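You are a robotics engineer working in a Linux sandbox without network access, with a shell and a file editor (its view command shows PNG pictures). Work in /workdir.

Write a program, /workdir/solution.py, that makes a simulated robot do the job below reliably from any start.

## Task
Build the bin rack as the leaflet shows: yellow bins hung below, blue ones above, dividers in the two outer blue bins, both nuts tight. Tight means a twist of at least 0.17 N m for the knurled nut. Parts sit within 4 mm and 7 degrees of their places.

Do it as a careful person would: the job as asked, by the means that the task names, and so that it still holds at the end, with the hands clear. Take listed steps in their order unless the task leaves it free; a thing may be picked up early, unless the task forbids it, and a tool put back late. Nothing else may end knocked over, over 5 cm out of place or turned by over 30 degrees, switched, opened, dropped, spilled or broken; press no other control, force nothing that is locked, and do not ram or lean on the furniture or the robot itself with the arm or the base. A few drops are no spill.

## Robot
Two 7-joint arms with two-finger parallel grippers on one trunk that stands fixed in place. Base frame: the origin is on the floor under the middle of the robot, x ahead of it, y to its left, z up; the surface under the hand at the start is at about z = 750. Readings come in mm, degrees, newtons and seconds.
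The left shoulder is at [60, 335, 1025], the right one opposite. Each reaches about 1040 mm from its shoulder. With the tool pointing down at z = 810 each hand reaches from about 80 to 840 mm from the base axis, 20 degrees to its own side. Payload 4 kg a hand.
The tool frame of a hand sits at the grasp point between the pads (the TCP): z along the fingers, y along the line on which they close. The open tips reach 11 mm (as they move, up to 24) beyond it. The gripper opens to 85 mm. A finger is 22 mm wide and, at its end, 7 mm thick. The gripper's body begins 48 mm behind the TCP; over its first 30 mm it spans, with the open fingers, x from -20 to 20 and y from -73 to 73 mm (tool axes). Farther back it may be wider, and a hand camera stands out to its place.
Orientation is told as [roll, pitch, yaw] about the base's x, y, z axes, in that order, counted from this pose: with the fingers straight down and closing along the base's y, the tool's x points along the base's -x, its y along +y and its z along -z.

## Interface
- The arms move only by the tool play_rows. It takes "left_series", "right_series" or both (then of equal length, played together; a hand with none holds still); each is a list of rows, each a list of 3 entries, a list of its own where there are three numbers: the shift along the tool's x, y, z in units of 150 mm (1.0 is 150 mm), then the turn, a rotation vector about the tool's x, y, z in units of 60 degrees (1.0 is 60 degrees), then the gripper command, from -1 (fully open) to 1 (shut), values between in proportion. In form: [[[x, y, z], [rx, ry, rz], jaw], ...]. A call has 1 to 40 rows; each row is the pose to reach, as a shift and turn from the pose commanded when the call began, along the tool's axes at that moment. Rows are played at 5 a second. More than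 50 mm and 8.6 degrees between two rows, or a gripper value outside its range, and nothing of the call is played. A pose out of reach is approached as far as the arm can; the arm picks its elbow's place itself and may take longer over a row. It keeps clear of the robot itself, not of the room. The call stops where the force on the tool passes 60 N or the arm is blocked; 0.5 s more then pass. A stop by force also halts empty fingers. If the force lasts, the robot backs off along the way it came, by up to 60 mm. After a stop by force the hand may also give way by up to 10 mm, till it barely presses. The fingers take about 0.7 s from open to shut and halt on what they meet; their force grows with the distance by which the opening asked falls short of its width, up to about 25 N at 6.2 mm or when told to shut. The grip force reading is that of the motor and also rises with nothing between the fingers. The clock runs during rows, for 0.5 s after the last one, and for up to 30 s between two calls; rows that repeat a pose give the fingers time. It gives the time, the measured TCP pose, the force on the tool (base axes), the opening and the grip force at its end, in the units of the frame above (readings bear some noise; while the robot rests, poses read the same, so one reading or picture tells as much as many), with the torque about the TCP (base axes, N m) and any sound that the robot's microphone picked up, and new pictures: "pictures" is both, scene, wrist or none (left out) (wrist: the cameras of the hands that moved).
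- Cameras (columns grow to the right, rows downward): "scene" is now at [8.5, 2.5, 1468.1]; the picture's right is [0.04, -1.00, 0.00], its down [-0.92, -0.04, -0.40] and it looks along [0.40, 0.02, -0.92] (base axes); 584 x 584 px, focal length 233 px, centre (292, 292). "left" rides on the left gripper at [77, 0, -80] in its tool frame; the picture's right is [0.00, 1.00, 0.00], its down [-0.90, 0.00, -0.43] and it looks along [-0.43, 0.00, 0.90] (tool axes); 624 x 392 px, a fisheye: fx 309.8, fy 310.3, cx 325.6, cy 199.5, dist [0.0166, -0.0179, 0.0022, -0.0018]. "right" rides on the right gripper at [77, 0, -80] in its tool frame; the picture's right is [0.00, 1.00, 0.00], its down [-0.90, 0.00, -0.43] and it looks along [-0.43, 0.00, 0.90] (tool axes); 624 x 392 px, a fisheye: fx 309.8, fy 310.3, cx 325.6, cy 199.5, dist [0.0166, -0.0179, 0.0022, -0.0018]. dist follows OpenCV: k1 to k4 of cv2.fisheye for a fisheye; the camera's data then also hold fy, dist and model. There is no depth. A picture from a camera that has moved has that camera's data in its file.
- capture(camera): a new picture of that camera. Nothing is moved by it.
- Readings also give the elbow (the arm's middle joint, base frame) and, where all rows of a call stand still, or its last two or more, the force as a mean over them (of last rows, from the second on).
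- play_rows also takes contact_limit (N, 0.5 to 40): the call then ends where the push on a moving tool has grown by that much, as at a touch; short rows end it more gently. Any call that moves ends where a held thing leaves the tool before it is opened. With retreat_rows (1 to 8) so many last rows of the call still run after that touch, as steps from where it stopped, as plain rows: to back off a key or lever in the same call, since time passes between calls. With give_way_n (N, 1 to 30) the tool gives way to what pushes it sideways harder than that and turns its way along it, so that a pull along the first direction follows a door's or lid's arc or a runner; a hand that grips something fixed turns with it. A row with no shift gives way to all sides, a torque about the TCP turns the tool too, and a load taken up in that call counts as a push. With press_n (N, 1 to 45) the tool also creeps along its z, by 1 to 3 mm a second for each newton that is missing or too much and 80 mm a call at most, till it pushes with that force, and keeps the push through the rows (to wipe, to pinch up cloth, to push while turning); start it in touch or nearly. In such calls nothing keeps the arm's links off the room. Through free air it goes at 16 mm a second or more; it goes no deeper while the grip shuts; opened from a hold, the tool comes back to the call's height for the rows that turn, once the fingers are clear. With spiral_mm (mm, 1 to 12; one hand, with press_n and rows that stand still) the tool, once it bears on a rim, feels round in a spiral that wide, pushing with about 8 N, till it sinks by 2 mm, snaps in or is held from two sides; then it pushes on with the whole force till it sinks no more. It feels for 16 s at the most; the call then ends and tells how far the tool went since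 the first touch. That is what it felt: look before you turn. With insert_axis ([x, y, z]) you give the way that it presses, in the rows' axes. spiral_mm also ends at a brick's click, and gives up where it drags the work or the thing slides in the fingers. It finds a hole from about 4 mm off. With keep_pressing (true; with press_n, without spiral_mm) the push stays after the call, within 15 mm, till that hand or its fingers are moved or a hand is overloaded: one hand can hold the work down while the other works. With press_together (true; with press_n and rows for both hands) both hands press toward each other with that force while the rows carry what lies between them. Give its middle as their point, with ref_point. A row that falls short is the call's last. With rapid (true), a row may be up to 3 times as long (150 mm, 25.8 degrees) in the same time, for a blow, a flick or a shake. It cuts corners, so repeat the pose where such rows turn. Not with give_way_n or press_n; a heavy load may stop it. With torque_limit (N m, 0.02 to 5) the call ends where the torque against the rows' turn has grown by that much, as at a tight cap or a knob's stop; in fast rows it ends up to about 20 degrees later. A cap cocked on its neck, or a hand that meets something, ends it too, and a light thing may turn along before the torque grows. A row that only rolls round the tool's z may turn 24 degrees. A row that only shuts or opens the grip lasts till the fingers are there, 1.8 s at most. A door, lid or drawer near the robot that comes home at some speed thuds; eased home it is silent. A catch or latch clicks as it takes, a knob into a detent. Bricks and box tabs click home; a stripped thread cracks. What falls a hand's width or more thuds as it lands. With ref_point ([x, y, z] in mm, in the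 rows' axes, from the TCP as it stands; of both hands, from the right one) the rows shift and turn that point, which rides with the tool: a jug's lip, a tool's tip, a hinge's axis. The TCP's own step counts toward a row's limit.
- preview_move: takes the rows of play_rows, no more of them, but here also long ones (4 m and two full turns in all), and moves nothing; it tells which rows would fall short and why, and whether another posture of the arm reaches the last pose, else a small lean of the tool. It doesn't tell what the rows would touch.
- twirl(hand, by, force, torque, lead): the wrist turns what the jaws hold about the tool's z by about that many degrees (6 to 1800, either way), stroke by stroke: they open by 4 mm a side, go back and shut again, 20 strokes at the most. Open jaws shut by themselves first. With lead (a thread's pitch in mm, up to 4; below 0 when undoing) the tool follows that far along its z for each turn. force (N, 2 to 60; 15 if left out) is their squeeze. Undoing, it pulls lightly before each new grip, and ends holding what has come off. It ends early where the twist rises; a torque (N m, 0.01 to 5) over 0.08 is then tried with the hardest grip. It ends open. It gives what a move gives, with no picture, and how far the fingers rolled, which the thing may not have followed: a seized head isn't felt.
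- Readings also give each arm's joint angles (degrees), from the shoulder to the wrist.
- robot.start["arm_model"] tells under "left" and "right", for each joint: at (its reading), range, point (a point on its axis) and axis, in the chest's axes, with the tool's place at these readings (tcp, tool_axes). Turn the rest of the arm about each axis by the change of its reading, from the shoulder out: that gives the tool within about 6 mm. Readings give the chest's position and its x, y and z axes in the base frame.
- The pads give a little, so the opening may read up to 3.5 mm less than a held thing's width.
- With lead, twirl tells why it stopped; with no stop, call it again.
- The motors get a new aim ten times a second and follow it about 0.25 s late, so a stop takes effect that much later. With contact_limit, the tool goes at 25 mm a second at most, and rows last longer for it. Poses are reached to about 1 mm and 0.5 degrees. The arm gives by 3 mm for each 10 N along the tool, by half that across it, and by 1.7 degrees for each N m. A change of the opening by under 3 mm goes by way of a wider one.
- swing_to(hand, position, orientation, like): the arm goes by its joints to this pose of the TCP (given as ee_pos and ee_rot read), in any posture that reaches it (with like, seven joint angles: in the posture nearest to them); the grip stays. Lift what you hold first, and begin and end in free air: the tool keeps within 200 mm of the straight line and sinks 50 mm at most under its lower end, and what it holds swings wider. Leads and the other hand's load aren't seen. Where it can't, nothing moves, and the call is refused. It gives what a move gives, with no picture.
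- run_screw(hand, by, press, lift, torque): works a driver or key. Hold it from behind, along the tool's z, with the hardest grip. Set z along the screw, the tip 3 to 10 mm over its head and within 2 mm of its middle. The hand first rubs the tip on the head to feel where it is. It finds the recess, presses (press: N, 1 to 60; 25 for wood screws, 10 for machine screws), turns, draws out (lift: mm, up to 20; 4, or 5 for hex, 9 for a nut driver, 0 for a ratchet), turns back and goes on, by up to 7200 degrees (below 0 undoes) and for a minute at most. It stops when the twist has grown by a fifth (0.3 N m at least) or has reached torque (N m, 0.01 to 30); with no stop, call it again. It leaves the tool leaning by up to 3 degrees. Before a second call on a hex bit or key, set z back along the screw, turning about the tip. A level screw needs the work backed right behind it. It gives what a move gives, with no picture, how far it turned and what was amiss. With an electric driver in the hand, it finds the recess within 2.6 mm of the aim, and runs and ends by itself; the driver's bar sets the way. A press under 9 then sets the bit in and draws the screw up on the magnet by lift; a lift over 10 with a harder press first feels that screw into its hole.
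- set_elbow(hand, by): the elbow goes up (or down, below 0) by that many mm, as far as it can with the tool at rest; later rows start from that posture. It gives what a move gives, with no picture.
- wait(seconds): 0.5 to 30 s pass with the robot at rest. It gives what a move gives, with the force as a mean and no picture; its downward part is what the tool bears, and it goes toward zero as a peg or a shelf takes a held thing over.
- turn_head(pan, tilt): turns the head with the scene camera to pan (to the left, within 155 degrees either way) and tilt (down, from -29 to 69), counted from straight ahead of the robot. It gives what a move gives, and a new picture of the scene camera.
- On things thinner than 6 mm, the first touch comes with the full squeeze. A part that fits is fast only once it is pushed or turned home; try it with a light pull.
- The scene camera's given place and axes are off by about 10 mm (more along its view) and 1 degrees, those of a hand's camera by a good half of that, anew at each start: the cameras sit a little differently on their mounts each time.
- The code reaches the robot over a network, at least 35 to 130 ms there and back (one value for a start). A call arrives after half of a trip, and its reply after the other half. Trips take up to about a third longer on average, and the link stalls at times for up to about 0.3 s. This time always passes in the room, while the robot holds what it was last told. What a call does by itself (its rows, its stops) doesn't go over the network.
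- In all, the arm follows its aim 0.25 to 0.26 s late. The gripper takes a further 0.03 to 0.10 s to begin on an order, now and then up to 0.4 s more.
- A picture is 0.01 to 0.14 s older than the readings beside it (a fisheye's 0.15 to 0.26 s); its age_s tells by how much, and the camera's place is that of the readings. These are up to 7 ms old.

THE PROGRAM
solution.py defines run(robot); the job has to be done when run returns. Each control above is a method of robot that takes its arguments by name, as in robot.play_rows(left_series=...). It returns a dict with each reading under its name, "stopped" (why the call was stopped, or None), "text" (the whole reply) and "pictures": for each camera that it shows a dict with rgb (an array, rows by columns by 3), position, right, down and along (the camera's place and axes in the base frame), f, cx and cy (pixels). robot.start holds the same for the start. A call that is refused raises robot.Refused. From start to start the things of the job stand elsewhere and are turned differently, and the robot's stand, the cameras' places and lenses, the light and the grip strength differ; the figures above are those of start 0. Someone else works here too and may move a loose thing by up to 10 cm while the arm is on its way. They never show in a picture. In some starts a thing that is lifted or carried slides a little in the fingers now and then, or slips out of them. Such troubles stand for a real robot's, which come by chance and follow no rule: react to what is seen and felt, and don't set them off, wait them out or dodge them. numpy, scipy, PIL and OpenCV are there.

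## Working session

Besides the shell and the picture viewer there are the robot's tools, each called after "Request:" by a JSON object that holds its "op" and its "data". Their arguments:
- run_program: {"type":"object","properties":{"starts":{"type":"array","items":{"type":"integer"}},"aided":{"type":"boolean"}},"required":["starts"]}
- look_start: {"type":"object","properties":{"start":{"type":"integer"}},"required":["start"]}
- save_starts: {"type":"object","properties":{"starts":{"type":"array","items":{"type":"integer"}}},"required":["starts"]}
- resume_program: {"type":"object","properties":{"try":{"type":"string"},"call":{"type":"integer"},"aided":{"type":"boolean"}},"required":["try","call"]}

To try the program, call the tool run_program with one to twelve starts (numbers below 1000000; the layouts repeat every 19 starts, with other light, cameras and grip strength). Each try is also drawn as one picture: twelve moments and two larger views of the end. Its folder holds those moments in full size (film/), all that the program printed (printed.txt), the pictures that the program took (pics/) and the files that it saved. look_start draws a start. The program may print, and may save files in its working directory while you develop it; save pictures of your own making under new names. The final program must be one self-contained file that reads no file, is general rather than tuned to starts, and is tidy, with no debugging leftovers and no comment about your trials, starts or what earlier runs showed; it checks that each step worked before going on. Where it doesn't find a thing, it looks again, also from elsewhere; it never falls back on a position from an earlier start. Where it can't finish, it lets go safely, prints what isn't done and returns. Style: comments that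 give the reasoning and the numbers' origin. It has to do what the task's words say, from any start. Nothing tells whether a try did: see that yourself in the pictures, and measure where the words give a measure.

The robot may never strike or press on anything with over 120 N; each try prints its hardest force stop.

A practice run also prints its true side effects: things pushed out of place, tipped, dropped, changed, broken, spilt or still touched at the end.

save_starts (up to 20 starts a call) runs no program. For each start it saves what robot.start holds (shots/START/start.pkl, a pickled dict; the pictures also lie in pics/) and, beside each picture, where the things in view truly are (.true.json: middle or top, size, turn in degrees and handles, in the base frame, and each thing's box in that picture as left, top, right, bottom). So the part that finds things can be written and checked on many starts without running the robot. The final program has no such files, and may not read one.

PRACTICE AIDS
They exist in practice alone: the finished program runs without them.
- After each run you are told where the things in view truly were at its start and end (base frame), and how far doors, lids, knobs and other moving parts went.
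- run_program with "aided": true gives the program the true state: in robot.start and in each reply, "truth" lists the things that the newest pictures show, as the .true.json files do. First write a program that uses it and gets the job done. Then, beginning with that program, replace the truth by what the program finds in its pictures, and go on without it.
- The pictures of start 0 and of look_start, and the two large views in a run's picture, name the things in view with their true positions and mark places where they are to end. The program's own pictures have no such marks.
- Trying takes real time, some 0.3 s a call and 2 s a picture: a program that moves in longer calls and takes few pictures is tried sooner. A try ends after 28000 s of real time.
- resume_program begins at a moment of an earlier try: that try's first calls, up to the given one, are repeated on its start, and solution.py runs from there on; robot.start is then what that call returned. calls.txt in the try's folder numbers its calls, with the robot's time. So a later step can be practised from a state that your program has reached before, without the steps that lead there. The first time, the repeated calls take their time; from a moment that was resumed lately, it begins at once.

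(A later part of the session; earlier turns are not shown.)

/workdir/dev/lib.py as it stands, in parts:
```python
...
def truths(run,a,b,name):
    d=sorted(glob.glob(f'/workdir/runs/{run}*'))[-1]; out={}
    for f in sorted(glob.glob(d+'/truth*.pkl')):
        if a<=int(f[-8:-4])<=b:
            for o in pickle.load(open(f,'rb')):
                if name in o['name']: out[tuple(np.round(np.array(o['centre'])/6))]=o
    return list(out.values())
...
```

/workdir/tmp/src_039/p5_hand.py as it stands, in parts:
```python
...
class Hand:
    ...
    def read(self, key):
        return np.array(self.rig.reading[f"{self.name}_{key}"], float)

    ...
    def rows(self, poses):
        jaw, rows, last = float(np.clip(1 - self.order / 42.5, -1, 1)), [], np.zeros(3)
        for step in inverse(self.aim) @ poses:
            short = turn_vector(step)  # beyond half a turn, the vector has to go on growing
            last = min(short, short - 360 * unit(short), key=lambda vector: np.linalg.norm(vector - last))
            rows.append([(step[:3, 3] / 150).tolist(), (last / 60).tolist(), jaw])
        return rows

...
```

View /workdir/tmp/a.png

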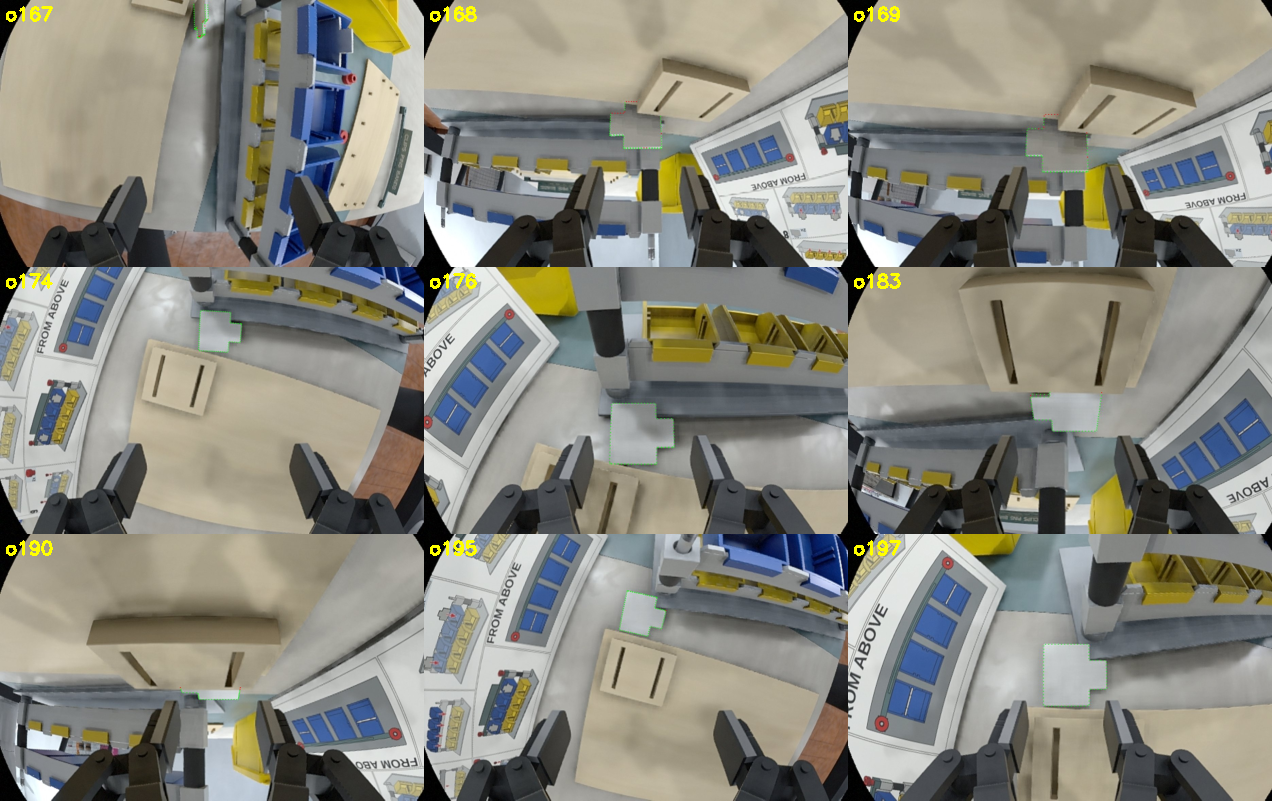

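```bash
cd /workdir; export OMP_NUM_THREADS=1; cat dev/t_see.py dev/mkset.py dev/t_tum.py dev/t_hunt.py dev/t_rec.py dev/t_why.py; python - <<'E'
exec(open('/workdir/dev/lib.py').read())
for o in truths('038_start75',621,700,'sign'): print(o)
print()
for o in truths('038_start39',570,640,'sign'): print(o)
print()
for o in truths('038_start46',276,300,'sleeve'): print(o)
E
python dev/t_see.py "[('038_start75',621,640,(305,-153,753)),('038_start39',570,590,(490,-234,757)),('038_start46',276,288,(752,-207,760)),('038_start54',666,679,(628,-50,751))]"
```

```text
exec(open('/workdir/dev/lib.py').read())
ims=[]
for run,a,b,p in eval(sys.argv[1]):
    V=[v for v in pics_between(run,a,b) if v.shows(v.project(np.array([p],float)))[0]]
    V.sort(key=lambda v:np.linalg.norm(v.eye-p)); V=V[:5:2] if len(V)>4 else V[:3]
    ims+=[crop_at(v,p,70,2.5) for v in V]+[np.zeros((9,9,3),'u1')]*(3-len(V))
    cv2.putText(ims[-3],run[4:],(5,20),0,0.6,(0,255,255),2)
tile(ims,6 if len(ims)>6 else 3)
exec(open('/workdir/dev/lib.py').read())
NAME={'bin':'small bin','rail':'bin rail','sign':'header sign','sleeve':'spacer sleeve','divider':'bin divider','nut':'nut'}
cases=pickle.load(open('tmp/drops.pkl','rb')) if os.path.exists('tmp/drops.pkl') else []
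for d in sorted(glob.glob(f'runs/{sys.argv[1]}*')):
    run=d.split('/')[1]; txt=open(d+'/dev.txt').read()
    for m in re.finditer(r'#(\d+) t\d+ SETBACK the (.*) slipped',txt):
        a=int(m[1]); nxt=re.search(r'\n#(\d+) t\d+ (refit|found|check)',txt[m.end():])
        if not nxt or any(c['run']==run and c['a']==a for c in cases): continue
        b=int(nxt[1]); job,_=state(run,a); part=job.setback.part
        known=[p for p in job.world.parts if p is not part]
        T=[o for o in truths(run,a+1,b,NAME[part.kind]) if not any(p.kind==part.kind and np.linalg.norm(p.middle-o['centre'])<12 for p in known)]
        T.sort(key=lambda o:np.linalg.norm(np.subtract(o['centre'],part.middle)[:2]))
        cases.append(dict(run=run,a=a,b=b,kind=part.kind,colour=part.colour,at=part.middle,truth=T[0] if T else None))
        print(len(cases)-1,run[4:],a,b,str(part),part.middle.astype(int),[(o['centre'],o['tilt']) for o in T[:2]])
pickle.dump(cases,open('tmp/drops.pkl','wb'))
exec(open('/workdir/dev/lib.py').read())
cases=pickle.load(open('tmp/drops.pkl','rb'))
def first(run):
    d=sorted(glob.glob(f'/workdir/runs/{run}*'))[-1]
    job,_=state(run,sorted(int(f[-8:-4]) for f in glob.glob(d+'/state*.bin'))[1])
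    fs=sorted(glob.glob(d+'/pics/*t.json'),key=lambda f:(int(f.split('/')[-1].split('_')[0]),f))
    fs=[f for f in fs if not f.split('/')[-1].startswith('000')][:20]; out=[]
    for k,f in enumerate(fs):
        h=job.rig.left if f.endswith('left.json') else job.rig.right
        v=pic(f[:-5],SURVEY[k//2][5],h.mount); v.hand=h; out.append(v)
    return out,job.world.parts
def case(i):
    c=cases[i]
    job,_=state(c['run'],c['a']); part=job.setback.part; job.forget(part)
    views=pics_between(c['run'],c['a'],c['b'])
    return c,job,views
if __name__=='__main__':
  for i in map(int,sys.argv[1:]):
    c,job,views=case(i); known=job.world.parts; kind=c['kind']; t=time.time()
    old,oldparts=first(c['run']); O=Search(old,*TABLE); se=Search(views,c['at'][:2],(230,230)); job.find_rack(se)
    tc=np.array(c['truth']['centre'] if c['truth'] else (776,-35,762))
    S=Space(views,c['at'],c['colour'],known); t1=time.time()
    G=S.guesses(kind,30); t2=time.time(); out=[]
    for k,T in enumerate(G):
        p=Part(kind,T,c['colour']); vs=se.nearest_views(p)
        s=fit(p,vs,known,(4,4,4,12,12,12),(5,4,3,2.5,2,1.5,1.2,1,0.8)); col=colour_agreement(p,vs,known); seen=p.seen
        q=Part(kind,p.pose,c['colour']); ov=O.nearest_views(q)
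        st=fit(q,ov,oldparts,(1,1,1,1,1,1),(2,1.2,0.8))*colour_agreement(q,ov,oldparts)
        out.append((s*col,st,k,np.linalg.norm(p.middle-tc),lean(p.pose),seen,any(overlap(p,o) for o in known)))
    out.sort(reverse=True)
    print(i,kind,len(views),'tilt',c['truth'] and c['truth']['tilt'],'t',round(t1-t),round(t2-t1),round(time.time()-t2))
    true=[o for o in out if o[3]<12]; false=[o for o in out if o[3]>=12]
    for name,l in (('  T',true),('  F',false)): print(name,' | '.join('%.2f old %.2f #%d d%.0f l%.0f s%.0f%s'%(*o[:6],' X' if o[6] else '') for o in l[:4]),flush=True)
__name__='x'
exec(open('/workdir/dev/t_tum.py').read())
cv2.setNumThreads(1)
for i in map(int,sys.argv[1:]):
    c,job,views=case(i); known=job.world.parts; kind=c['kind']; t=time.time()
    old,oldparts=first(c['run']); H=Hunt(views,c['at'][:2],(230,230),c['at'],(old,oldparts)); job.find_rack(H)
    tc=np.array(c['truth']['centre'] if c['truth'] else (776,-35,762)); out=[]
    for k,parts in enumerate(H.attempts(kind,c['colour'],1,known)):
        out+=[(p.score,k,np.linalg.norm(p.middle-tc),lean(p.pose),p.seen) for p in parts if not any(overlap(p,o) for o in known)]
        if kind in LONG and out and max(out)[0]>0.62: break
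    out.sort(reverse=True); tilt=c['truth']['tilt'] if c['truth'] else 48
    ok=lambda o:o[2]<9 and min(abs(o[3]-tilt),abs(180-o[3]-tilt) if kind=='sleeve' else 99)<9
    f=lambda l:' | '.join('%.2f #%d d%.0f l%.0f s%.0f'%o for o in l)
    print(i,kind,'tilt',tilt,'%ds'%(time.time()-t),' T',f([o for o in out if ok(o)][:1]),'   F',f([o for o in out if not ok(o)][:2]),flush=True)
__name__='x'
exec(open('/workdir/dev/t_tum.py').read())
cv2.setNumThreads(1)
for i in map(int,sys.argv[1:]):
    c,job,views=case(i); t=time.time(); fake_reading(job)
    for h in job.rig.hands: h.load=None
    ok=job.update(Hunt(views,c['at'][:2],(230,230),c['at'],first(c['run'])),c['at'],170)
    tc=np.array(c['truth']['centre'] if c['truth'] else (776,-35,762)); t1=time.time()
    out=f"{i} {c['kind']} tilt {c['truth'] and c['truth']['tilt']} all={ok} "+str([(int(np.linalg.norm(p.middle-tc)),int(lean(p.pose))) for p in job.world.parts if p.stray])
    pickle.dump([(p.kind,p.pose,p.colour,p.placed,p.stray) for p in job.world.parts],open(f'tmp/rec{i}.pkl','wb'))
    try:
        e=job.choose(); out+=' '+describe(job,e); h=e.take.hand
        h.aim=e.take.at@e.take.grasp.pose; h.load=e.part; h.grasp=e.take.grasp; h.order=0; h.grip=inverse(h.aim)@e.part.pose; fake_reading(job)
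        out+=f' way {job.world.way_out(h)}'
    except Setback as s: out+=' SETBACK '+str(s)
    print(out,'%d+%ds'%(t1-t,time.time()-t1),flush=True)
__name__='x'
exec(open('/workdir/dev/t_tum.py').read())
def why(job,part):
    W=job.world; cnt=collections.Counter(); best=[]
    print(part,part.middle,'lean',round(lean(part.pose)),' near:',[(str(p),round(separation(part.shape,part.pose,p.shape,p.pose,60))) for p in W.parts if p is not part and separation(part.shape,part.pose,p.shape,p.pose,60)<60], 'clutter',round(np.linalg.norm(W.clutter-part.middle,axis=1).min()))
    for hand,g in itertools.product(job.rig.hands,GRASPS[part.kind]+SPARE_GRASPS[part.kind]):
        if not any((part.pose@S@g.pose)[2,2]<-0.55 for S in SYMMETRIES[part.kind]): continue
        st=W.stances(hand,part,part.pose,g,45)
        if not st: cnt[hand.name,'reach']+=1
        for _,T in st[:4]:
            tool=T@g.pose; sh=gripper_shape(g.wide)
            if W.hand_cost(part,T,g,True)<np.inf: cnt[hand.name,'ok']+=1; continue
            r=[(min(separation(sh,backed(tool,d),p.shape,p.pose) for d in (0,15,35,70)),str(p)) for p in W.parts if p is not part]
            r.append((min(sh.distance(apply(inverse(backed(tool,d)),W.clutter)).min()-10 for d in (0,15,35,70)),'clutter'))
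            m=min(r); cnt[hand.name,m[1] if m[0]<1.2 else 'self/ground']+=1
            if m[0]<1.2: best.append((round(m[0],1),m[1],hand.name,g.width,round(np.degrees(np.arccos(-tool[2,2])))))
    print(dict(cnt)); print(sorted(best)[::-1][:5])
if sys.argv[1:] and sys.argv[0].endswith('t_why.py'):
  for i in map(int,sys.argv[1:]):
    c,job,views=case(i); fake_reading(job); P=[]
    for k,T,col,pl,st in pickle.load(open(f'tmp/rec{i}.pkl','rb')): p=Part(k,T,col,placed=pl); p.stray=st; P.append(p)
    job.world.parts=P; print('foot',P[0].pose[:3,3],heading(P[0].pose))
    for p in P:
        if p.stray: print(' in foot frame',apply(inverse(P[0].pose),p.middle)); why(job,p)
{'name': 'header sign', 'centre': [309.0, -166.0, 753.0], 'size': [322.0, 18.0, 52.0], 'yaw': 9.0, 'tilt': 96, 'foot_top_z': [736.0, 771.0]}

{'name': 'header sign', 'centre': [490.0, -234.0, 757.0], 'size': [322.0, 18.0, 52.0], 'yaw': 12.0, 'tilt': 102, 'foot_top_z': [743.0, 771.0]}

{'name': 'spacer sleeve', 'centre': [752.0, -207.0, 760.0], 'size': [20.0, 19.0, 36.0], 'yaw': 3.0, 'tilt': 90, 'foot_top_z': [746.0, 773.0]}
{'name': 'spacer sleeve', 'centre': [640.0, 180.0, 824.0], 'size': [20.0, 19.0, 36.0], 'yaw': 37.0, 'tilt': 0, 'foot_top_z': [806.0, 843.0]}
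```

View /workdir/tmp/a.png

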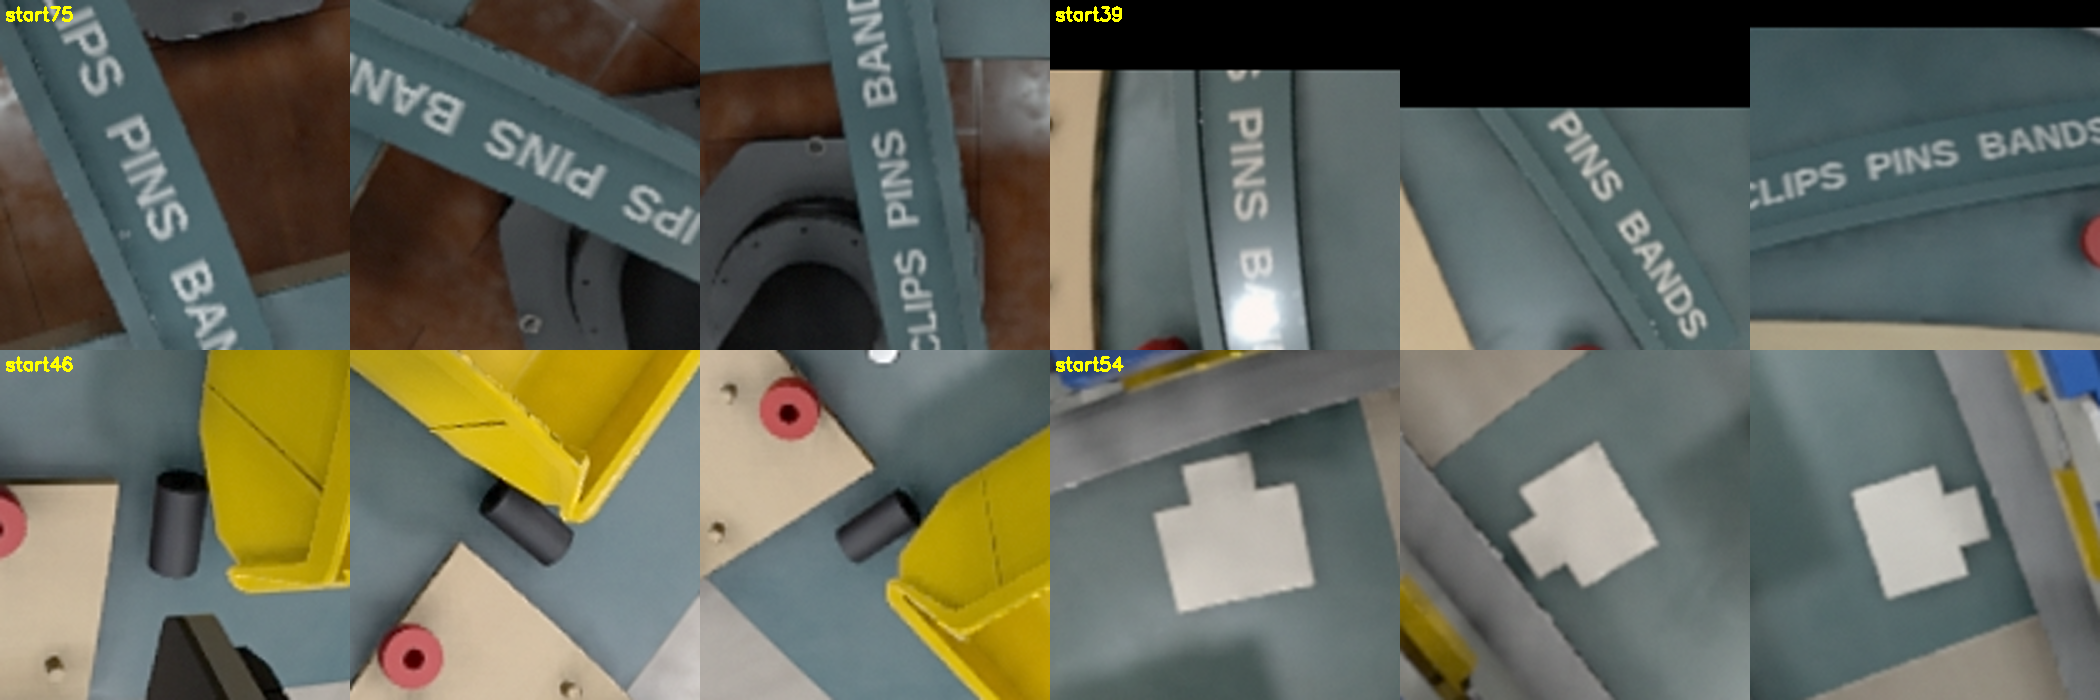

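```bash
cd /workdir; export OMP_NUM_THREADS=1; python - <<'E'
import glob,re,collections
n=collections.Counter(); runs=0; rows=[]
for d in sorted(glob.glob('runs/0[23]*')):
    try: t=open(d+'/dev.txt').read()
    except: continue
    if t.count('PLAN')<8: continue
    runs+=1
    ind=set(re.findall(r'#(\d+) t\d+ INDUCED',t))
    for c,k in re.findall(r'#(\d+) t\d+ SETBACK the (.*) slipped',t):
        if c not in ind: n[k]+=1; rows.append((d[5:],c,k))
print(runs,n); print(rows)
E
grep -v '^~' runs/038_start54/dev.txt | cut -c1-170 | sed -n '/#610 .*INDUCED/,$p' | grep -E "divider|down|shut|SETB" | grep -v -E "review|on rack" | head -40; sleep 200; cat tmp/foot.txt
```

```text
31 Counter({'divider': 5, 'blue bin': 3, 'sleeve': 3, 'rail': 2, 'sign': 1, 'nut': 1, 'yellow bin': 1})
[('033_start19', '422', 'blue bin'), ('033_start23', '540', 'sign'), ('033_start29', '503', 'blue bin'), ('033_start32', '234', 'sleeve'), ('033_start32', '510', 'divider'), ('037_start36', '440', 'blue bin'), ('037_start36', '509', 'divider'), ('037_start36', '785', 'nut'), ('037_start42', '521', 'rail'), ('037_start42', '734', 'divider'), ('037_start42', '753', 'divider'), ('037_start42', '772', 'divider'), ('037_start48', '201', 'yellow bin'), ('037_start48', '292', 'sleeve'), ('038_start49', '19', 'rail'), ('038_start49', '231', 'sleeve')]
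#610 t1455 INDUCED divider [650 134 874] 1/16
#610 t1455 SETBACK the divider slipped out of the fingers
#624 t1484 refit divider [614.6 145.9 756.6] d [0.22 0.03 -0.09 0.05 -0.31 0. ] 0.65 seen 358 o158
#624 t1484 check divider [614.58 145.87 756.55] 0.64
#624 t1484 refit divider [532.6 26.6 839.2] d [1.03 -0.65 -0.85 1. -0.47 0.12] 0.23 seen 82 o159
#624 t1484 refit divider [536.4 -177.9 838.5] d [0. 0. 0. 0. 0. 0.] 0.00 seen 0 o161
#624 t1484 found divider [651.4 -50.9 750.7] d [0. 0. 0. 0. 0. 0.] 0.67 seen 345 o163
#624 t1484 PLAN divider [614 145 780] L3/0=0.5
#626 t1493 refit divider [614.1 145.1 756.7] d [-0.04 -0.5 0.12 0.05 -0. 0.33] 0.39 seen 63 o164
#627 t1495 refit divider [614. 145.3 756.6] d [0.19 0.05 -0.1 -0.29 0.02 -0.07] 0.39 seen 127 o165
#629 t1500 shut 2.80 2.80 e [-0.5 -0.5 0.1 -0.1 -0. -0. ] F [0.3 0.5 0.7] M [-0.03 0.03 0.01] w 2.8
#636 t1515 grip divider [531.6 28.1 900.8] d [0.09 0. -1.62 0. -0.35 0. ] 0.70 seen 63 o169
#638 t1518 grip divider [532.4 27.1 885.4] d [0.52 0. 0.07 0. -0.49 0. ] 0.75 seen 63 o171
#660 t1553 refit divider [534. 27.3 841.2] d [0.59 -0.2 0.89 0.68 -0.38 0.38] 0.73 seen 112 o173
#660 t1553 PLAN divider [627 -49 750] L46/90>R3/0->STATION[534 -42 840]=9.4
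#665 t1575 refit divider [651.4 -50.9 750.7] d [0. 0. 0. 0. 0. 0.] 0.00 seen 0 o174
#665 t1575 SETBACK the divider is not where it was
#679 t1603 refit divider [538.6 -175.9 839.3] d [-0.47 0.97 -1.46 -0.54 0.41 0.26] 0.26 seen 114 o177
#679 t1603 found divider [652.2 -50.7 752.6] d [0. 0. 0. 0. 0. 0.] 0.80 seen 532 o179
#679 t1603 SETBACK no hand can bring the divider to its place
#692 t1639 refit divider [540.3 -177.8 839.7] d [1.39 2.58 -1.26 2.58 -0.46 -0.45] 0.19 seen 171 o182
#692 t1639 found divider [652.3 -50.7 752.3] d [0. 0. 0. 0. 0. 0.] 0.80 seen 475 o184
#692 t1639 SETBACK no hand can bring the divider to its place
#705 t1673 refit divider [538.8 -178.9 843.2] d [2.65 0.87 1.97 0.95 -2.79 -1.5 ] 0.23 seen 173 o187
#705 t1673 found divider [652.4 -50.7 752.4] d [0. 0. 0. 0. 0. 0.] 0.82 seen 472 o189
#705 t1673 PLAN divider [628 -48 752] L46/90>R3/0->STATION[536 -41 842]=9.2
#711 t1702 refit divider [652.4 -50.7 752.4] d [0. 0. 0. 0. 0. 0.] 0.00 seen 0 o190
#711 t1702 SETBACK the divider is not where it was
#725 t1730 refit divider [537.2 -176.9 838.4] d [0.71 -0.7 -2.39 -1.14 -0.49 0.17] 0.23 seen 110 o193
#725 t1730 found divider [652.3 -50.6 752.2] d [0. 0. 0. 0. 0. 0.] 0.80 seen 536 o195
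#725 t1730 PLAN divider [628 -48 752] R46/90>L3/0->STATION[536 -41 842]=9.3
#728 t1751 refit divider [651.9 -50.6 752.2] d [0.01 0. 0.01 -0. -0.23 -0.01] 1.00 seen 21 o196
#729 t1754 refit divider [651.9 -50.6 752.2] d [0.02 0. -0. -0. -0.05 -0. ] 1.00 seen 21 o197
#729 t1754 SETBACK the divider is not where it was
#743 t1776 refit divider [539.5 -177.8 840.3] d [1.53 1.92 -0.51 1.44 -0.65 -0.36] 0.19 seen 175 o200
#743 t1776 found divider [652.2 -50.7 751.6] d [0. 0. 0. 0. 0. 0.] 0.78 seen 480 o202
#743 t1776 PLAN divider [628 -48 751] R46/90>L3/0->STATION[536 -41 842]=11.4
#746 t1795 refit divider [652.3 -50.3 751.6] d [-0.05 -0. -0. -0.01 0.42 0.02] 0.97 seen 21 o203
#747 t1797 refit divider [652.3 -50.3 751.6] d [0.01 -0. 0. -0. 0.08 0.01] 0.97 seen 21 o204
#747 t1797 SETBACK the divider is not where it was
035_start30 skip list index out of range
036_start30 skip list index out of range
037_start20 good [(0, '0.71 0.79')] bad score 0.41 posts 0.23 model off 0.8
037_start21 good [(0, '0.71 0.74')] bad score 0.53 posts 0.27 model off 1.5
037_start22 good [(0, '0.74 0.75')] bad score 0.51 posts 0.29 model off 1.3
037_start24 good [(2, '0.76 0.78')] bad score 0.47 posts 0.25 model off 0.5
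037_start26 good [(0, '0.68 0.66')] bad score 0.44 posts 0.27 model off 2.3
037_start31 skip list index out of range
037_start34 good [(0, '0.71 0.72')] bad score 0.51 posts 0.26 model off 1.3
037_start35 good [(0, '0.72 0.71')] bad score 0.53 posts 0.29 model off 0.9
037_start36 good [(0, '0.62 0.77')] bad score 0.37 posts 0.22 model off 1.5
037_start42 good [(0, '0.76 0.67')] bad score 0.46 posts 0.22 model off 1.1
037_start48 good [(1, '0.72 0.76')] bad score 0.51 posts 0.26 model off 0.4
037_start56 good [(1, '0.75 0.77')] bad score 0.47 posts 0.27 model off 1.4
038_start39 good [(0, '0.66 0.69')] bad score 0.41 posts 0.38 model off 1.7
038_start40 good [(0, '0.74 0.75')] bad score 0.52 posts 0.32 model off 1.9
038_start41 good [(0, '0.70 0.65')] bad score 0.50 posts 0.27 model off 1.5
038_start43 good [(3, '0.75 0.71')] bad score 0.48 posts 0.23 model off 20.0
038_start45 good [(0, '0.70 0.76')] bad score 0.41 posts 0.25 model off 1.9
038_start46 good [(0, '0.74 0.76')] bad score 0.51 posts 0.27 model off 1.1
```

```bash
cd /workdir; for s in 41 45 75 40 39 49; do echo == $s; grep -v '^~' runs/038_start$s/dev.txt | cut -c1-150 | sed -n '/INDUCED divider/,/PLAN sign/p' | grep -E "PLAN|INDUCED|shut|SETB|found|down|HANDO" | head -$([ $s = 49 ] && echo 14 || echo 26); done
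```

```text
== 41
#468 t1029 INDUCED divider [664 126 951] 25/54
#468 t1029 SETBACK the divider slipped out of the fingers
#482 t1055 found divider [661. 130.8 752.2] d [0. 0. 0. 0. 0. 0.] 0.78 seen 521 o110
#482 t1055 PLAN divider [668 152 756] L46/75>R3/0->STATION[588 0 840]=7.6
#487 t1071 shut 0.00 46.40 e [-0.8 0.8 -4. -0.5 -0.1 -0.1] F [-1.7 1. -5.4] M [-0.02 0.02 -0.01] w 0.0
#487 t1071 SETBACK the grip on the divider reads 0.0 mm
#502 t1102 found divider [650.2 133.5 751.8] d [0. 0. 0. 0. 0. 0.] 0.76 seen 528 o120
#502 t1102 PLAN divider [656 155 756] L46/75>R3/0->STATION[589 0 840]=7.9
#507 t1118 shut 46.80 46.40 e [0.1 -0.4 -0.2 -0.1 0.1 -0. ] F [-0.6 -0.6 -0.1] M [0.01 -0.01 0.01] w 46.8
#508 t1121 HANDOVER left [420. 90. 890.] [-0.43 -0.75 -0.5 ]
#514 t1142 SETBACK the divider is not where it was
#516 t1146 PLAN divider [411 73 873] L46/78>R3/0->STATION[589 0 840]=7.1
#516 t1146 HANDOVER left [520. 90. 950.] [-0. -0.71 -0.71]
#522 t1161 SETBACK the divider is not where it was
#522 t1161 PLAN divider [520 76 927] L46/78>R3/0=8.4
#522 t1161 HANDOVER left [520. 90. 950.] [-0. -0.71 -0.71]
#531 t1183 shut 3.40 2.80 e [-0.9 -0.6 0.3 0.1 -0.1 -0.6] F [-1.8 -0.9 -0.1] M [0.08 -0.08 -0.4 ] w 3.4
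#561 t1233 SETBACK nothing bears the divider
#562 t1237 PLAN divider [624 54 912] R3/0=0.9
#593 t1289 SETBACK nothing bears the divider
#594 t1292 PLAN divider [501 -109 912] R3/2=0.9
#623 t1334 PLAN divider [754 203 781] L3/0=1.1
#631 t1359 shut 2.90 2.80 e [0.3 -0. -0.3 -0.1 0.1 -0.1] F [-0.2 1.2 -0.9] M [0.02 -0.01 -0.05] w 2.9
#654 t1405 PLAN sign [606 -391 783] R3/0=0.3
== 45
#643 t1516 INDUCED divider [627 197 847] 12/67
#643 t1516 SETBACK the divider slipped out of the fingers
#655 t1540 found divider [481.9 178.2 757.3] d [0. 0. 0. 0. 0. 0.] 0.69 seen 425 o160
#655 t1540 PLAN divider [505 175 756] L47/90>R22/0->STATION[590 -15 840]=9.6
#660 t1556 shut 48.00 47.30 e [-0.4 -0.3 -0.6 -0. 0.3 -0.2] F [0.6 -0.1 -2.2] M [-0.05 0.01 -0.04] w 48.0
#661 t1559 HANDOVER left [520. 90. 890.] [-0. -0.71 -0.71]
#668 t1578 shut 22.70 21.80 e [0. -0.1 -0.3 0.1 0.1 -0.1] F [0.7 -1.4 -1. ] M [-0. -0.04 0.03] w 22.7
#694 t1628 PLAN divider [591 -15 866] L3/0=0.8
#701 t1648 shut 2.70 2.80 e [-0. -0.1 0.1 0. -0. 0.1] F [-0.5 0.5 -0.4] M [0.02 -0.04 -0.01] w 2.7
#732 t1710 PLAN sign [559 -392 783] R3/0=0.3
== 75
#561 t1300 INDUCED divider [639 196 869] 1/23
#561 t1300 SETBACK the divider slipped out of the fingers
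#575 t1330 found divider [636.3 206.2 756.8] d [0. 0. 0. 0. 0. 0.] 0.64 seen 352 o138
#575 t1330 PLAN divider [636 205 780] L3/0=1.1
#584 t1372 shut 2.70 2.80 e [0.1 0.3 -0.4 -0.1 -0.2 0.1] F [0.3 -0.1 0.4] M [0.03 0.02 -0.01] w 2.7
#607 t1423 PLAN sign [606 -441 758] R8/90>L3/0=6.3
== 40
#461 t1068 INDUCED divider [686 130 939] 23/45
#461 t1068 SETBACK the divider slipped out of the fingers
#472 t1089 found divider [812.9 201.9 751.3] d [0. 0. 0. 0. 0. 0.] 0.78 seen 371 o106
#472 t1089 PLAN divider [795 185 751] L46/75>R3/0->STATION[653 -50 841]=8.1
#479 t1107 shut 46.80 46.40 e [0.4 0.1 0.2 -0.1 -0. 0. ] F [-0.7 -0.4 0.3] M [-0. 0. 0.02] w 46.8
#480 t1110 HANDOVER left [420. 90. 890.] [-0.35 -0.61 -0.71]
#487 t1131 shut 3.30 2.80 e [0.2 0.2 1. 0.2 0.1 -0.1] F [0.6 0.2 -0.4] M [0.05 -0.01 0.06] w 3.3
#521 t1192 PLAN divider [654 -47 865] R3/0=2.2
#534 t1220 shut 2.90 2.80 e [0.6 -0.6 -0.5 0. -0.3 0.1] F [0.4 -3.2 -0.5] M [0. 0. 0.04] w 2.9
#564 t1277 PLAN divider [697 204 781] L3/0=0.4
#573 t1308 shut 3.00 2.80 e [-0.5 -0.1 -0.1 0. 0.1 0. ] F [-0.1 0.4 0.7] M [-0.04 0.04 -0.02] w 3.0
#603 t1359 PLAN sign [675 -395 783] R3/0=0.3
== 39
#485 t1113 INDUCED divider [604 -9 935] 11/27
#485 t1113 SETBACK the divider slipped out of the fingers
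#498 t1137 found divider [615. 25.6 752.1] d [0. 0. 0. 0. 0. 0.] 0.80 seen 517 o107
#498 t1137 PLAN divider [633 11 751] L46/90>R3/0=7.0
#508 t1169 shut 46.10 46.40 e [0.1 0.2 -0.2 -0.1 -0.1 -0. ] F [0.3 0.2 -0.2] M [0.02 0.01 -0.01] w 46.1
#509 t1172 HANDOVER left [520. -90. 950.] [-0. -0.71 -0.71]
#518 t1200 shut 2.80 2.80 e [0.1 -0.1 0.4 -0.1 -0.1 -0.2] F [1. 0.5 0.1] M [0.02 -0.02 0. ] w 2.8
#555 t1283 PLAN sign [509 -475 782] R3/0=0.3
== 49
#529 t1181 INDUCED divider [732 -3 971] 17/29
#529 t1181 SETBACK the divider slipped out of the fingers
#544 t1210 found divider [677.5 118.7 759. ] d [0. 0. 0. 0. 0. 0.] 0.72 seen 360 o137
#544 t1210 PLAN divider [653 119 759] L47/90>R22/0->STATION[600 -60 840]=9.6
#555 t1247 shut 47.90 47.30 e [-0.3 -0.2 0. -0.2 0. -0. ] F [-0.6 0.5 0. ] M [-0.01 0.02 0. ] w 47.9
#556 t1250 HANDOVER left [520. 90. 890.] [-0. -0.87 -0.5 ]
#563 t1268 shut 22.50 21.80 e [-0.2 0. -0.6 -0. 0. -0.1] F [0.1 2.3 -0.3] M [-0.02 -0.02 0.02] w 22.5
#598 t1338 PLAN divider [599 -61 865] R3/15=2.6
#605 t1356 shut 2.60 2.80 e [-0.6 -0.1 0.1 0.1 -0. 0.1] F [-1.3 -1.3 -0.1] M [0.04 0.02 -0.01] w 2.6
#636 t1409 PLAN divider [790 122 781] L22/20=4.5
#643 t1428 shut 22.00 21.80 e [0.4 -0.2 0.3 -0.2 0.1 0.2] F [-0.5 0.2 0.3] M [-0.04 -0.02 0.04] w 22.0
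#648 t1436 INDUCED divider [668 30 946] 8/22
#648 t1436 SETBACK the divider slipped out of the fingers
#662 t1461 found divider [756.5 81.1 773.4] d [0. 0. 0. 0. 0. 0.] 0.57 seen 494 o167
```

```bash
cd /workdir; cat src/p8b_seat.py src/p3a_shape.py; grep -E "STANCE|NUT|swing |twirl" runs/038_start41/dev.txt | cut -c1-190 | head -24;  grep -E "STANCE|NUT END" runs/038_start4[015]/dev.txt
```

```text
# ----------------------------------------------------------------------------
# Feeling a held part down into its seat
# ----------------------------------------------------------------------------
def search_path(round_):
    """Sideways offsets about a mm apart: a spiral, or for a slot first to and fro across it."""
    turns = np.linspace(0, 3.5, 300)
    path = 1.3 * turns[:, None] * np.c_[np.cos(2 * np.pi * turns), np.sin(2 * np.pi * turns)]
    if not round_:
        across = np.interp(np.linspace(0, 4, 200), range(5), [0, 2, -3, 4, 0])
        path = np.vstack([np.c_[0 * across, across], path[70:] * [0.8, 1]])
    run = np.r_[0, np.cumsum(np.linalg.norm(np.diff(path, axis=0), axis=1))]
    return path[np.searchsorted(run, np.arange(1.0, run[-1], 1.0))]


class Seating:
    """The clearances are finer than the arm's steps, so the part goes down in short legs.

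    After each the steady load is read (a call's own contact stop also trips on harmless clicks).
    Heights count from the seat; the shift is x, y and yaw in the seat's frame.
    """

    def __init__(self, hand, seat, observe, note):
        self.hand, self.seat, self.observe, self.note = hand, seat, observe, note
        self.kind = hand.load.kind
        self.shift, self.idle = np.zeros(3), np.zeros(6)

    @property
    def height(self):
        return (self.hand.aim @ self.hand.grip)[2, 3] - self.seat[2, 3]

    def move(self, height, step, **options):
        x, y, yaw = self.shift
        goal = self.seat @ pose([x, y, height], turn(z=yaw)) @ inverse(self.hand.grip)
        stop = self.hand.play(line(self.hand.aim, goal, step), rest=3, **options)
        if stop and "as was asked" not in stop:
            raise Setback(stop)
        self.note("leg", height, self.shift, stop, np.round(self.load()[:3], 1), self.load()[3:], np.round(self.bearing(), 1))

    def weigh(self):
        """Notes the load in free air, which all later readings are counted from."""
        readings = []
        for _ in range(3):  # one reading of the torque scatters by 0.025 N m
            self.hand.rig.call("wait", seconds=0.5)
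            readings.append(self.hand.wrench)
        self.idle = np.mean(readings, axis=0)

    def load(self):
        """Force (N) and torque (N m) on the part, about its origin, in the seat's axes."""
        force, moment = (self.hand.wrench - self.idle).reshape(2, 3)
        moment = moment + np.cross(self.hand.tool[:3, 3] - self.hand.load.pose[:3, 3], force) / 1000
        return np.r_[force @ self.seat[:3, :3], moment @ self.seat[:3, :3]]

    def bearing(self):
        """How hard each end is held up, as a share of the least push that counts.

        A long part turns between the pads at 0.17 N m, so one end never bears much over 1 N.
        """
        load = self.load()
        if self.kind in LONG:
            return (load[2] / 2 + np.array([1, -1]) * load[4] * 500 / POST_X) / 0.7
        return np.full(2, load[2] / 2.2)

    def give_way(self):
        """Follows a sideways push; hand and grip together yield about 0.3 mm a newton."""
        load = self.load()
        step = np.r_[0.3 * load[:2] * (np.abs(load[:2]) > 1.2), 0.0]
        if self.kind in LONG and abs(load[5]) > 0.06:
            step[2] = 2.5 * load[5]
        self.shift += np.clip(step, [-1, -1, -0.4], [1, 1, 0.4])
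        return step.any()

    def search(self, end):
        """Slides the end that is held up about, still pressing, till it sinks."""
        centre, height = self.shift.copy(), self.height
        for x, y in search_path(self.kind in ROUND):
            if self.kind in LONG:  # turn about the other end, which may be on its post already
                self.shift = centre + [x, y / 2, (2 * end - 1) * np.degrees(y / 2 / POST_X)]
            else:
                self.shift = centre + [x, y, 0]
            self.move(height, 0.6)
            if self.bearing()[end] < 0.7:
                return
            if np.linalg.norm(self.load()[:2]) > 7:  # held from the side: in, but wedged
                self.give_way()
                return
        raise Setback(f"the {self.hand.load} does not go in")

    def feel(self, bottom):
        """Down to a height, past whatever the part catches on."""
        for _ in range(60):
            if self.bearing().max() > 1:
                if self.give_way():
                    self.move(self.height, 0.6)
                if self.bearing().max() > 1:
                    self.search(int(np.argmax(self.bearing())))
                    self.observe()
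            if self.height < bottom + 0.5:
                return
            self.give_way()
            self.move(max(self.height - 1.5, bottom), 0.8)
        raise Setback(f"the {self.hand.load} keeps catching")

    def slide(self, bottom):
        """Down along the posts or slots, where only friction and wedging can hold it up."""
        for _ in range(30):
            if self.height < bottom + 0.5:
                return
            if self.load()[2] > 5 or (self.kind in LONG and abs(self.load()[4]) > 0.1):
                self.give_way()
                self.move(self.height + 2, 1)
                self.observe()
            self.give_way()
            self.move(max(self.height - 15, bottom), 4, contact_limit=10)
        raise Setback(f"the {self.hand.load} is wedged")

    def land(self):
        """The last few mm, till the seat bears the part; farther, should a slide in the fingers have been misread."""
        hand = self.hand
        as_taken, as_seen = (apply(hand.aim @ T, hand.load.shape.middle)[2] for T in (inverse(hand.grasp.pose), hand.grip))
        while self.load()[2] < 2.5:
            if self.height < -7 - max(0.0, as_taken - as_seen):
                raise Setback(f"nothing bears the {hand.load}")
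            self.give_way()
            self.move(self.height - 1.2, 0.8)


# ----------------------------------------------------------------------------
# Shapes: unions of convex prisms
# ----------------------------------------------------------------------------
class Prism:
    """A convex outline drawn out from lo to hi along one axis (0, 1, 2 = x, y, z).

    The outline lies in the other two axes, taken in their order.  The side
    edges of a round prism show only where they form its outline.
    """

    def __init__(self, outline, lo, hi, axis=2, round_=False):
        outline = np.array(outline, float)
        lo, hi = min(lo, hi), max(lo, hi)
        low, high = (np.insert(outline, axis, level, axis=1) for level in (lo, hi))
        self.corners = np.vstack([low, high])
        along = np.eye(3)[axis]
        sides = unit(np.cross(np.roll(low, -1, 0) - low, along))
        sides *= np.sign(((low - low.mean(0)) * sides).sum(1))[:, None]
        self.planes = np.vstack([np.c_[sides, -(sides * low).sum(1)],
                                 np.r_[-along, lo], np.r_[along, -hi]])
        self.edges = []  # (start, end, normals of the two faces, smooth)
        for i, normal in enumerate(sides):
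            j = (i + 1) % len(sides)
            self.edges += [(low[i], low[j], (normal, -along), False),
                           (high[i], high[j], (normal, along), False),
                           (low[j], high[j], (normal, sides[j]), round_)]


def box(x, y, z):
    return Prism([(x[0], y[0]), (x[1], y[0]), (x[1], y[1]), (x[0], y[1])], *z)


def oval(x, y, rx, ry, count=24):
    a = np.arange(count) * 2 * np.pi / count
    grow = 2 / (1 + np.cos(np.pi / count))  # the polygon straddles the true curve
    return np.c_[x + grow * rx * np.cos(a), y + grow * ry * np.sin(a)]


def cylinder(x, y, radius, z, count=24):
    return Prism(oval(x, y, radius, radius, count), *z, round_=True)


def rim(outline, z, facing):
    """The edges round the mouth of a hole in a level face."""
    points = np.c_[outline, np.full(len(outline), z)]
    normal = UP * facing
    return [(p, q, (normal, normal), False) for p, q in zip(points, np.roll(points, -1, 0))]


class Shape:
    """Solids with sample points along the edges that their union really has."""

    def __init__(self, solids, rims=(), spacing=2.5):
        self.solids = solids
        self.planes = np.vstack([s.planes for s in solids])
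        self.starts = np.cumsum([0] + [len(s.planes) for s in solids[:-1]])
        self.corners = np.vstack([s.corners for s in solids])
        self.low, self.high = self.corners.min(0), self.corners.max(0)
        self.middle = (self.low + self.high) / 2
        self.radius = np.linalg.norm(self.corners - self.middle, axis=1).max()
        # Points spread through the body, where its colour shows from any side.
        self.core = np.vstack([c.mean(0) + share * (c[::max(1, len(c) // 12)] - c.mean(0))
                               for c in (s.corners for s in solids) for share in (0.3, 0.7)])
        rows = []
        for p, q, normals, smooth in [e for s in solids for e in s.edges] + list(rims):
            length = np.linalg.norm(q - p)
            count = max(1, round(length / spacing))
            rows += [(p + (q - p) * (i + 0.5) / count, unit(q - p), normals, smooth, length / count)
                     for i in range(count)]
        points, tangents, normals, smooth, lengths = (np.array(c) for c in zip(*rows))
        # An edge of one solid is no edge of the union where another solid carries on
        # one of its faces or covers it.
        a, b = normals[:, 0], normals[:, 1]
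        is_rim = (a * b).sum(1) > 0.999
        on_a, on_b = np.cross(tangents, a), np.cross(tangents, b)
        on_a *= np.sign((on_a * b).sum(1))[:, None]
        on_b *= np.sign((on_b * a).sum(1))[:, None]
        buried = ((self.distance(points + 0.6 * on_a - 0.02 * a) < 0)
                  | (self.distance(points + 0.6 * on_b - 0.02 * b) < 0)
                  | (self.distance(points + 0.1 * (a + b)) < 0))
        self.keep = is_rim | ~buried
        self.points, self.tangents, self.normals, self.smooth, self.lengths = (
            c[self.keep] for c in (points, tangents, normals, smooth, lengths))

    def distance(self, points):
        """Signed distance to the nearest solid; beyond a corner it errs on the short side."""
        heights = points @ self.planes[:, :3].T + self.planes[:, 3]
        return np.maximum.reduceat(heights, self.starts, axis=1).min(1)

    def crosses(self, starts, ends, grow=0.0):
        """Which of the straight paths pass through the shape, grown by so many mm."""
        height = starts @ self.planes[:, :3].T + self.planes[:, 3] - grow
        rate = (ends - starts) @ self.planes[:, :3].T
        t = -height / np.where(np.abs(rate) < 1e-9, 1e-9, rate)
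        enter = np.maximum.reduceat(np.where(rate <= -1e-9, t, 0.0), self.starts, axis=1)
        leave = np.minimum.reduceat(np.where(rate > -1e-9, t, 1.0), self.starts, axis=1)
        return (np.maximum(enter, 0) < np.minimum(leave, 1)).any(1)

    def visible(self, eye):
        """Indices of the edge samples seen from eye, and which of them form the outline."""
        facing = np.einsum("nij,nj->ni", self.normals, eye - self.points) > 0
        contour = facing[:, 0] != facing[:, 1]
        index = np.flatnonzero(contour | (facing.all(1) & ~self.smooth))
        points = self.points[index]
        index = index[~self.crosses(points, eye + 0 * points, -0.1)]
        points = self.points[index] + 0.3 * unit(self.normals[index].sum(1))
        return index, contour[index] & ~self.crosses(points, 2 * points - eye, -0.1)
#722 t1534 STANCE right 20.23 0 55 0
#724 t1538 NUT nut [507.3 -169.7 903.9] d [-1.21 0.24 0.12 0. 0. 0. ] 0.81 seen 44 o169
  #726 twirl {'hand': 'right', 'by': 900, 'force': 15, 'torque': 0.26, 'lead': 1.25} | fingers rolled: 900.0 / strokes: 6
#729 t1612 NUT nut [507.4 -169.9 901. ] d [-1.38 0.33 0.19 0. 0. 0. ] 0.77 seen 45 o171
  #731 twirl {'hand': 'right', 'by': 900, 'force': 15, 'torque': 0.26, 'lead': 1.25} | fingers rolled: 900.0 / strokes: 6
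#734 t1685 NUT nut [507.4 -169.7 898. ] d [-1.36 0.33 0.13 0. 0. 0. ] 0.75 seen 45 o173
  #736 twirl {'hand': 'right', 'by': 900, 'force': 15, 'torque': 0.26, 'lead': 1.25} | fingers rolled: 325.0 / strokes: 6 / stopped: the twist at the wrist rose to the torque asked for
#738 t1738 NUT nut [507.7 -169.5 896.9] d [-1.42 0.08 -0.01 0. 0. 0. ] 0.74 seen 45 o175
  #740 twirl {'hand': 'right', 'by': 900, 'force': 15, 'torque': 0.26, 'lead': 1.25} | fingers rolled: 2.0 / strokes: 2 / stopped: the twist at the wrist rose to the torque asked for
#742 t1753 NUT nut [507.7 -169.6 896.8] d [-1.42 0.01 -0.08 0. 0. 0. ] 0.71 seen 45 o177
#743 t1755 NUT END 2 1.97
#810 t1921 STANCE left -22.91 0 55 0
#812 t1924 NUT nut [690. 70.3 904.8] d [-0.93 0.13 -0.28 0. 0. 0. ] 0.70 seen 44 o197
  #814 twirl {'hand': 'left', 'by': 900, 'force': 15, 'torque': 0.26, 'lead': 1.25} | fingers rolled: 890.0 / strokes: 6
#816 t1996 NUT nut [690.1 70.3 901.5] d [-0.96 0.04 -0.23 0. 0. 0. ] 0.74 seen 45 o199
  #818 twirl {'hand': 'left', 'by': 900, 'force': 15, 'torque': 0.26, 'lead': 1.25} | fingers rolled: 900.0 / strokes: 6
#821 t2068 NUT nut [690.1 70.1 898.3] d [-0.8 0.07 -0.03 0. 0. 0. ] 0.78 seen 45 o201
  #823 twirl {'hand': 'left', 'by': 900, 'force': 15, 'torque': 0.26, 'lead': 1.25} | fingers rolled: 399.0 / strokes: 5 / stopped: the twist at the wrist rose to the torque asked for
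#825 t2114 NUT nut [690.3 70.3 896.8] d [-0.89 -0.03 -0.1 0. 0. 0. ] 0.74 seen 46 o203
  #827 twirl {'hand': 'left', 'by': 900, 'force': 15, 'torque': 0.26, 'lead': 1.25} | fingers rolled: 12.0 / strokes: 2 / stopped: the twist at the wrist rose to the torque asked for
#829 t2131 NUT nut [690.2 70.2 896.9] d [-0.78 0.08 0.12 0. 0. 0. ] 0.73 seen 46 o205
#830 t2133 NUT END 2 0.84
runs/038_start40/dev.txt:#678 t1520 STANCE right 16.82 0 55 0
runs/038_start40/dev.txt:#699 t1740 NUT END 2 2.60
runs/038_start40/dev.txt:#725 t1805 STANCE left -19.93 0 55 0
runs/038_start40/dev.txt:#748 t2026 NUT END 2 2.13
runs/038_start41/dev.txt:#722 t1534 STANCE right 20.23 0 55 0
runs/038_start41/dev.txt:#743 t1755 NUT END 2 1.97
runs/038_start41/dev.txt:#810 t1921 STANCE left -22.91 0 55 0
runs/038_start41/dev.txt:#830 t2133 NUT END 2 0.84
runs/038_start45/dev.txt:#808 t1870 STANCE right 35.92 0 55 0
runs/038_start45/dev.txt:#827 t2102 NUT END 2 2.44
runs/038_start45/dev.txt:#852 t2151 STANCE right 24.49 6 55 10
runs/038_start45/dev.txt:#963 t2478 NUT END 2 1.10
```

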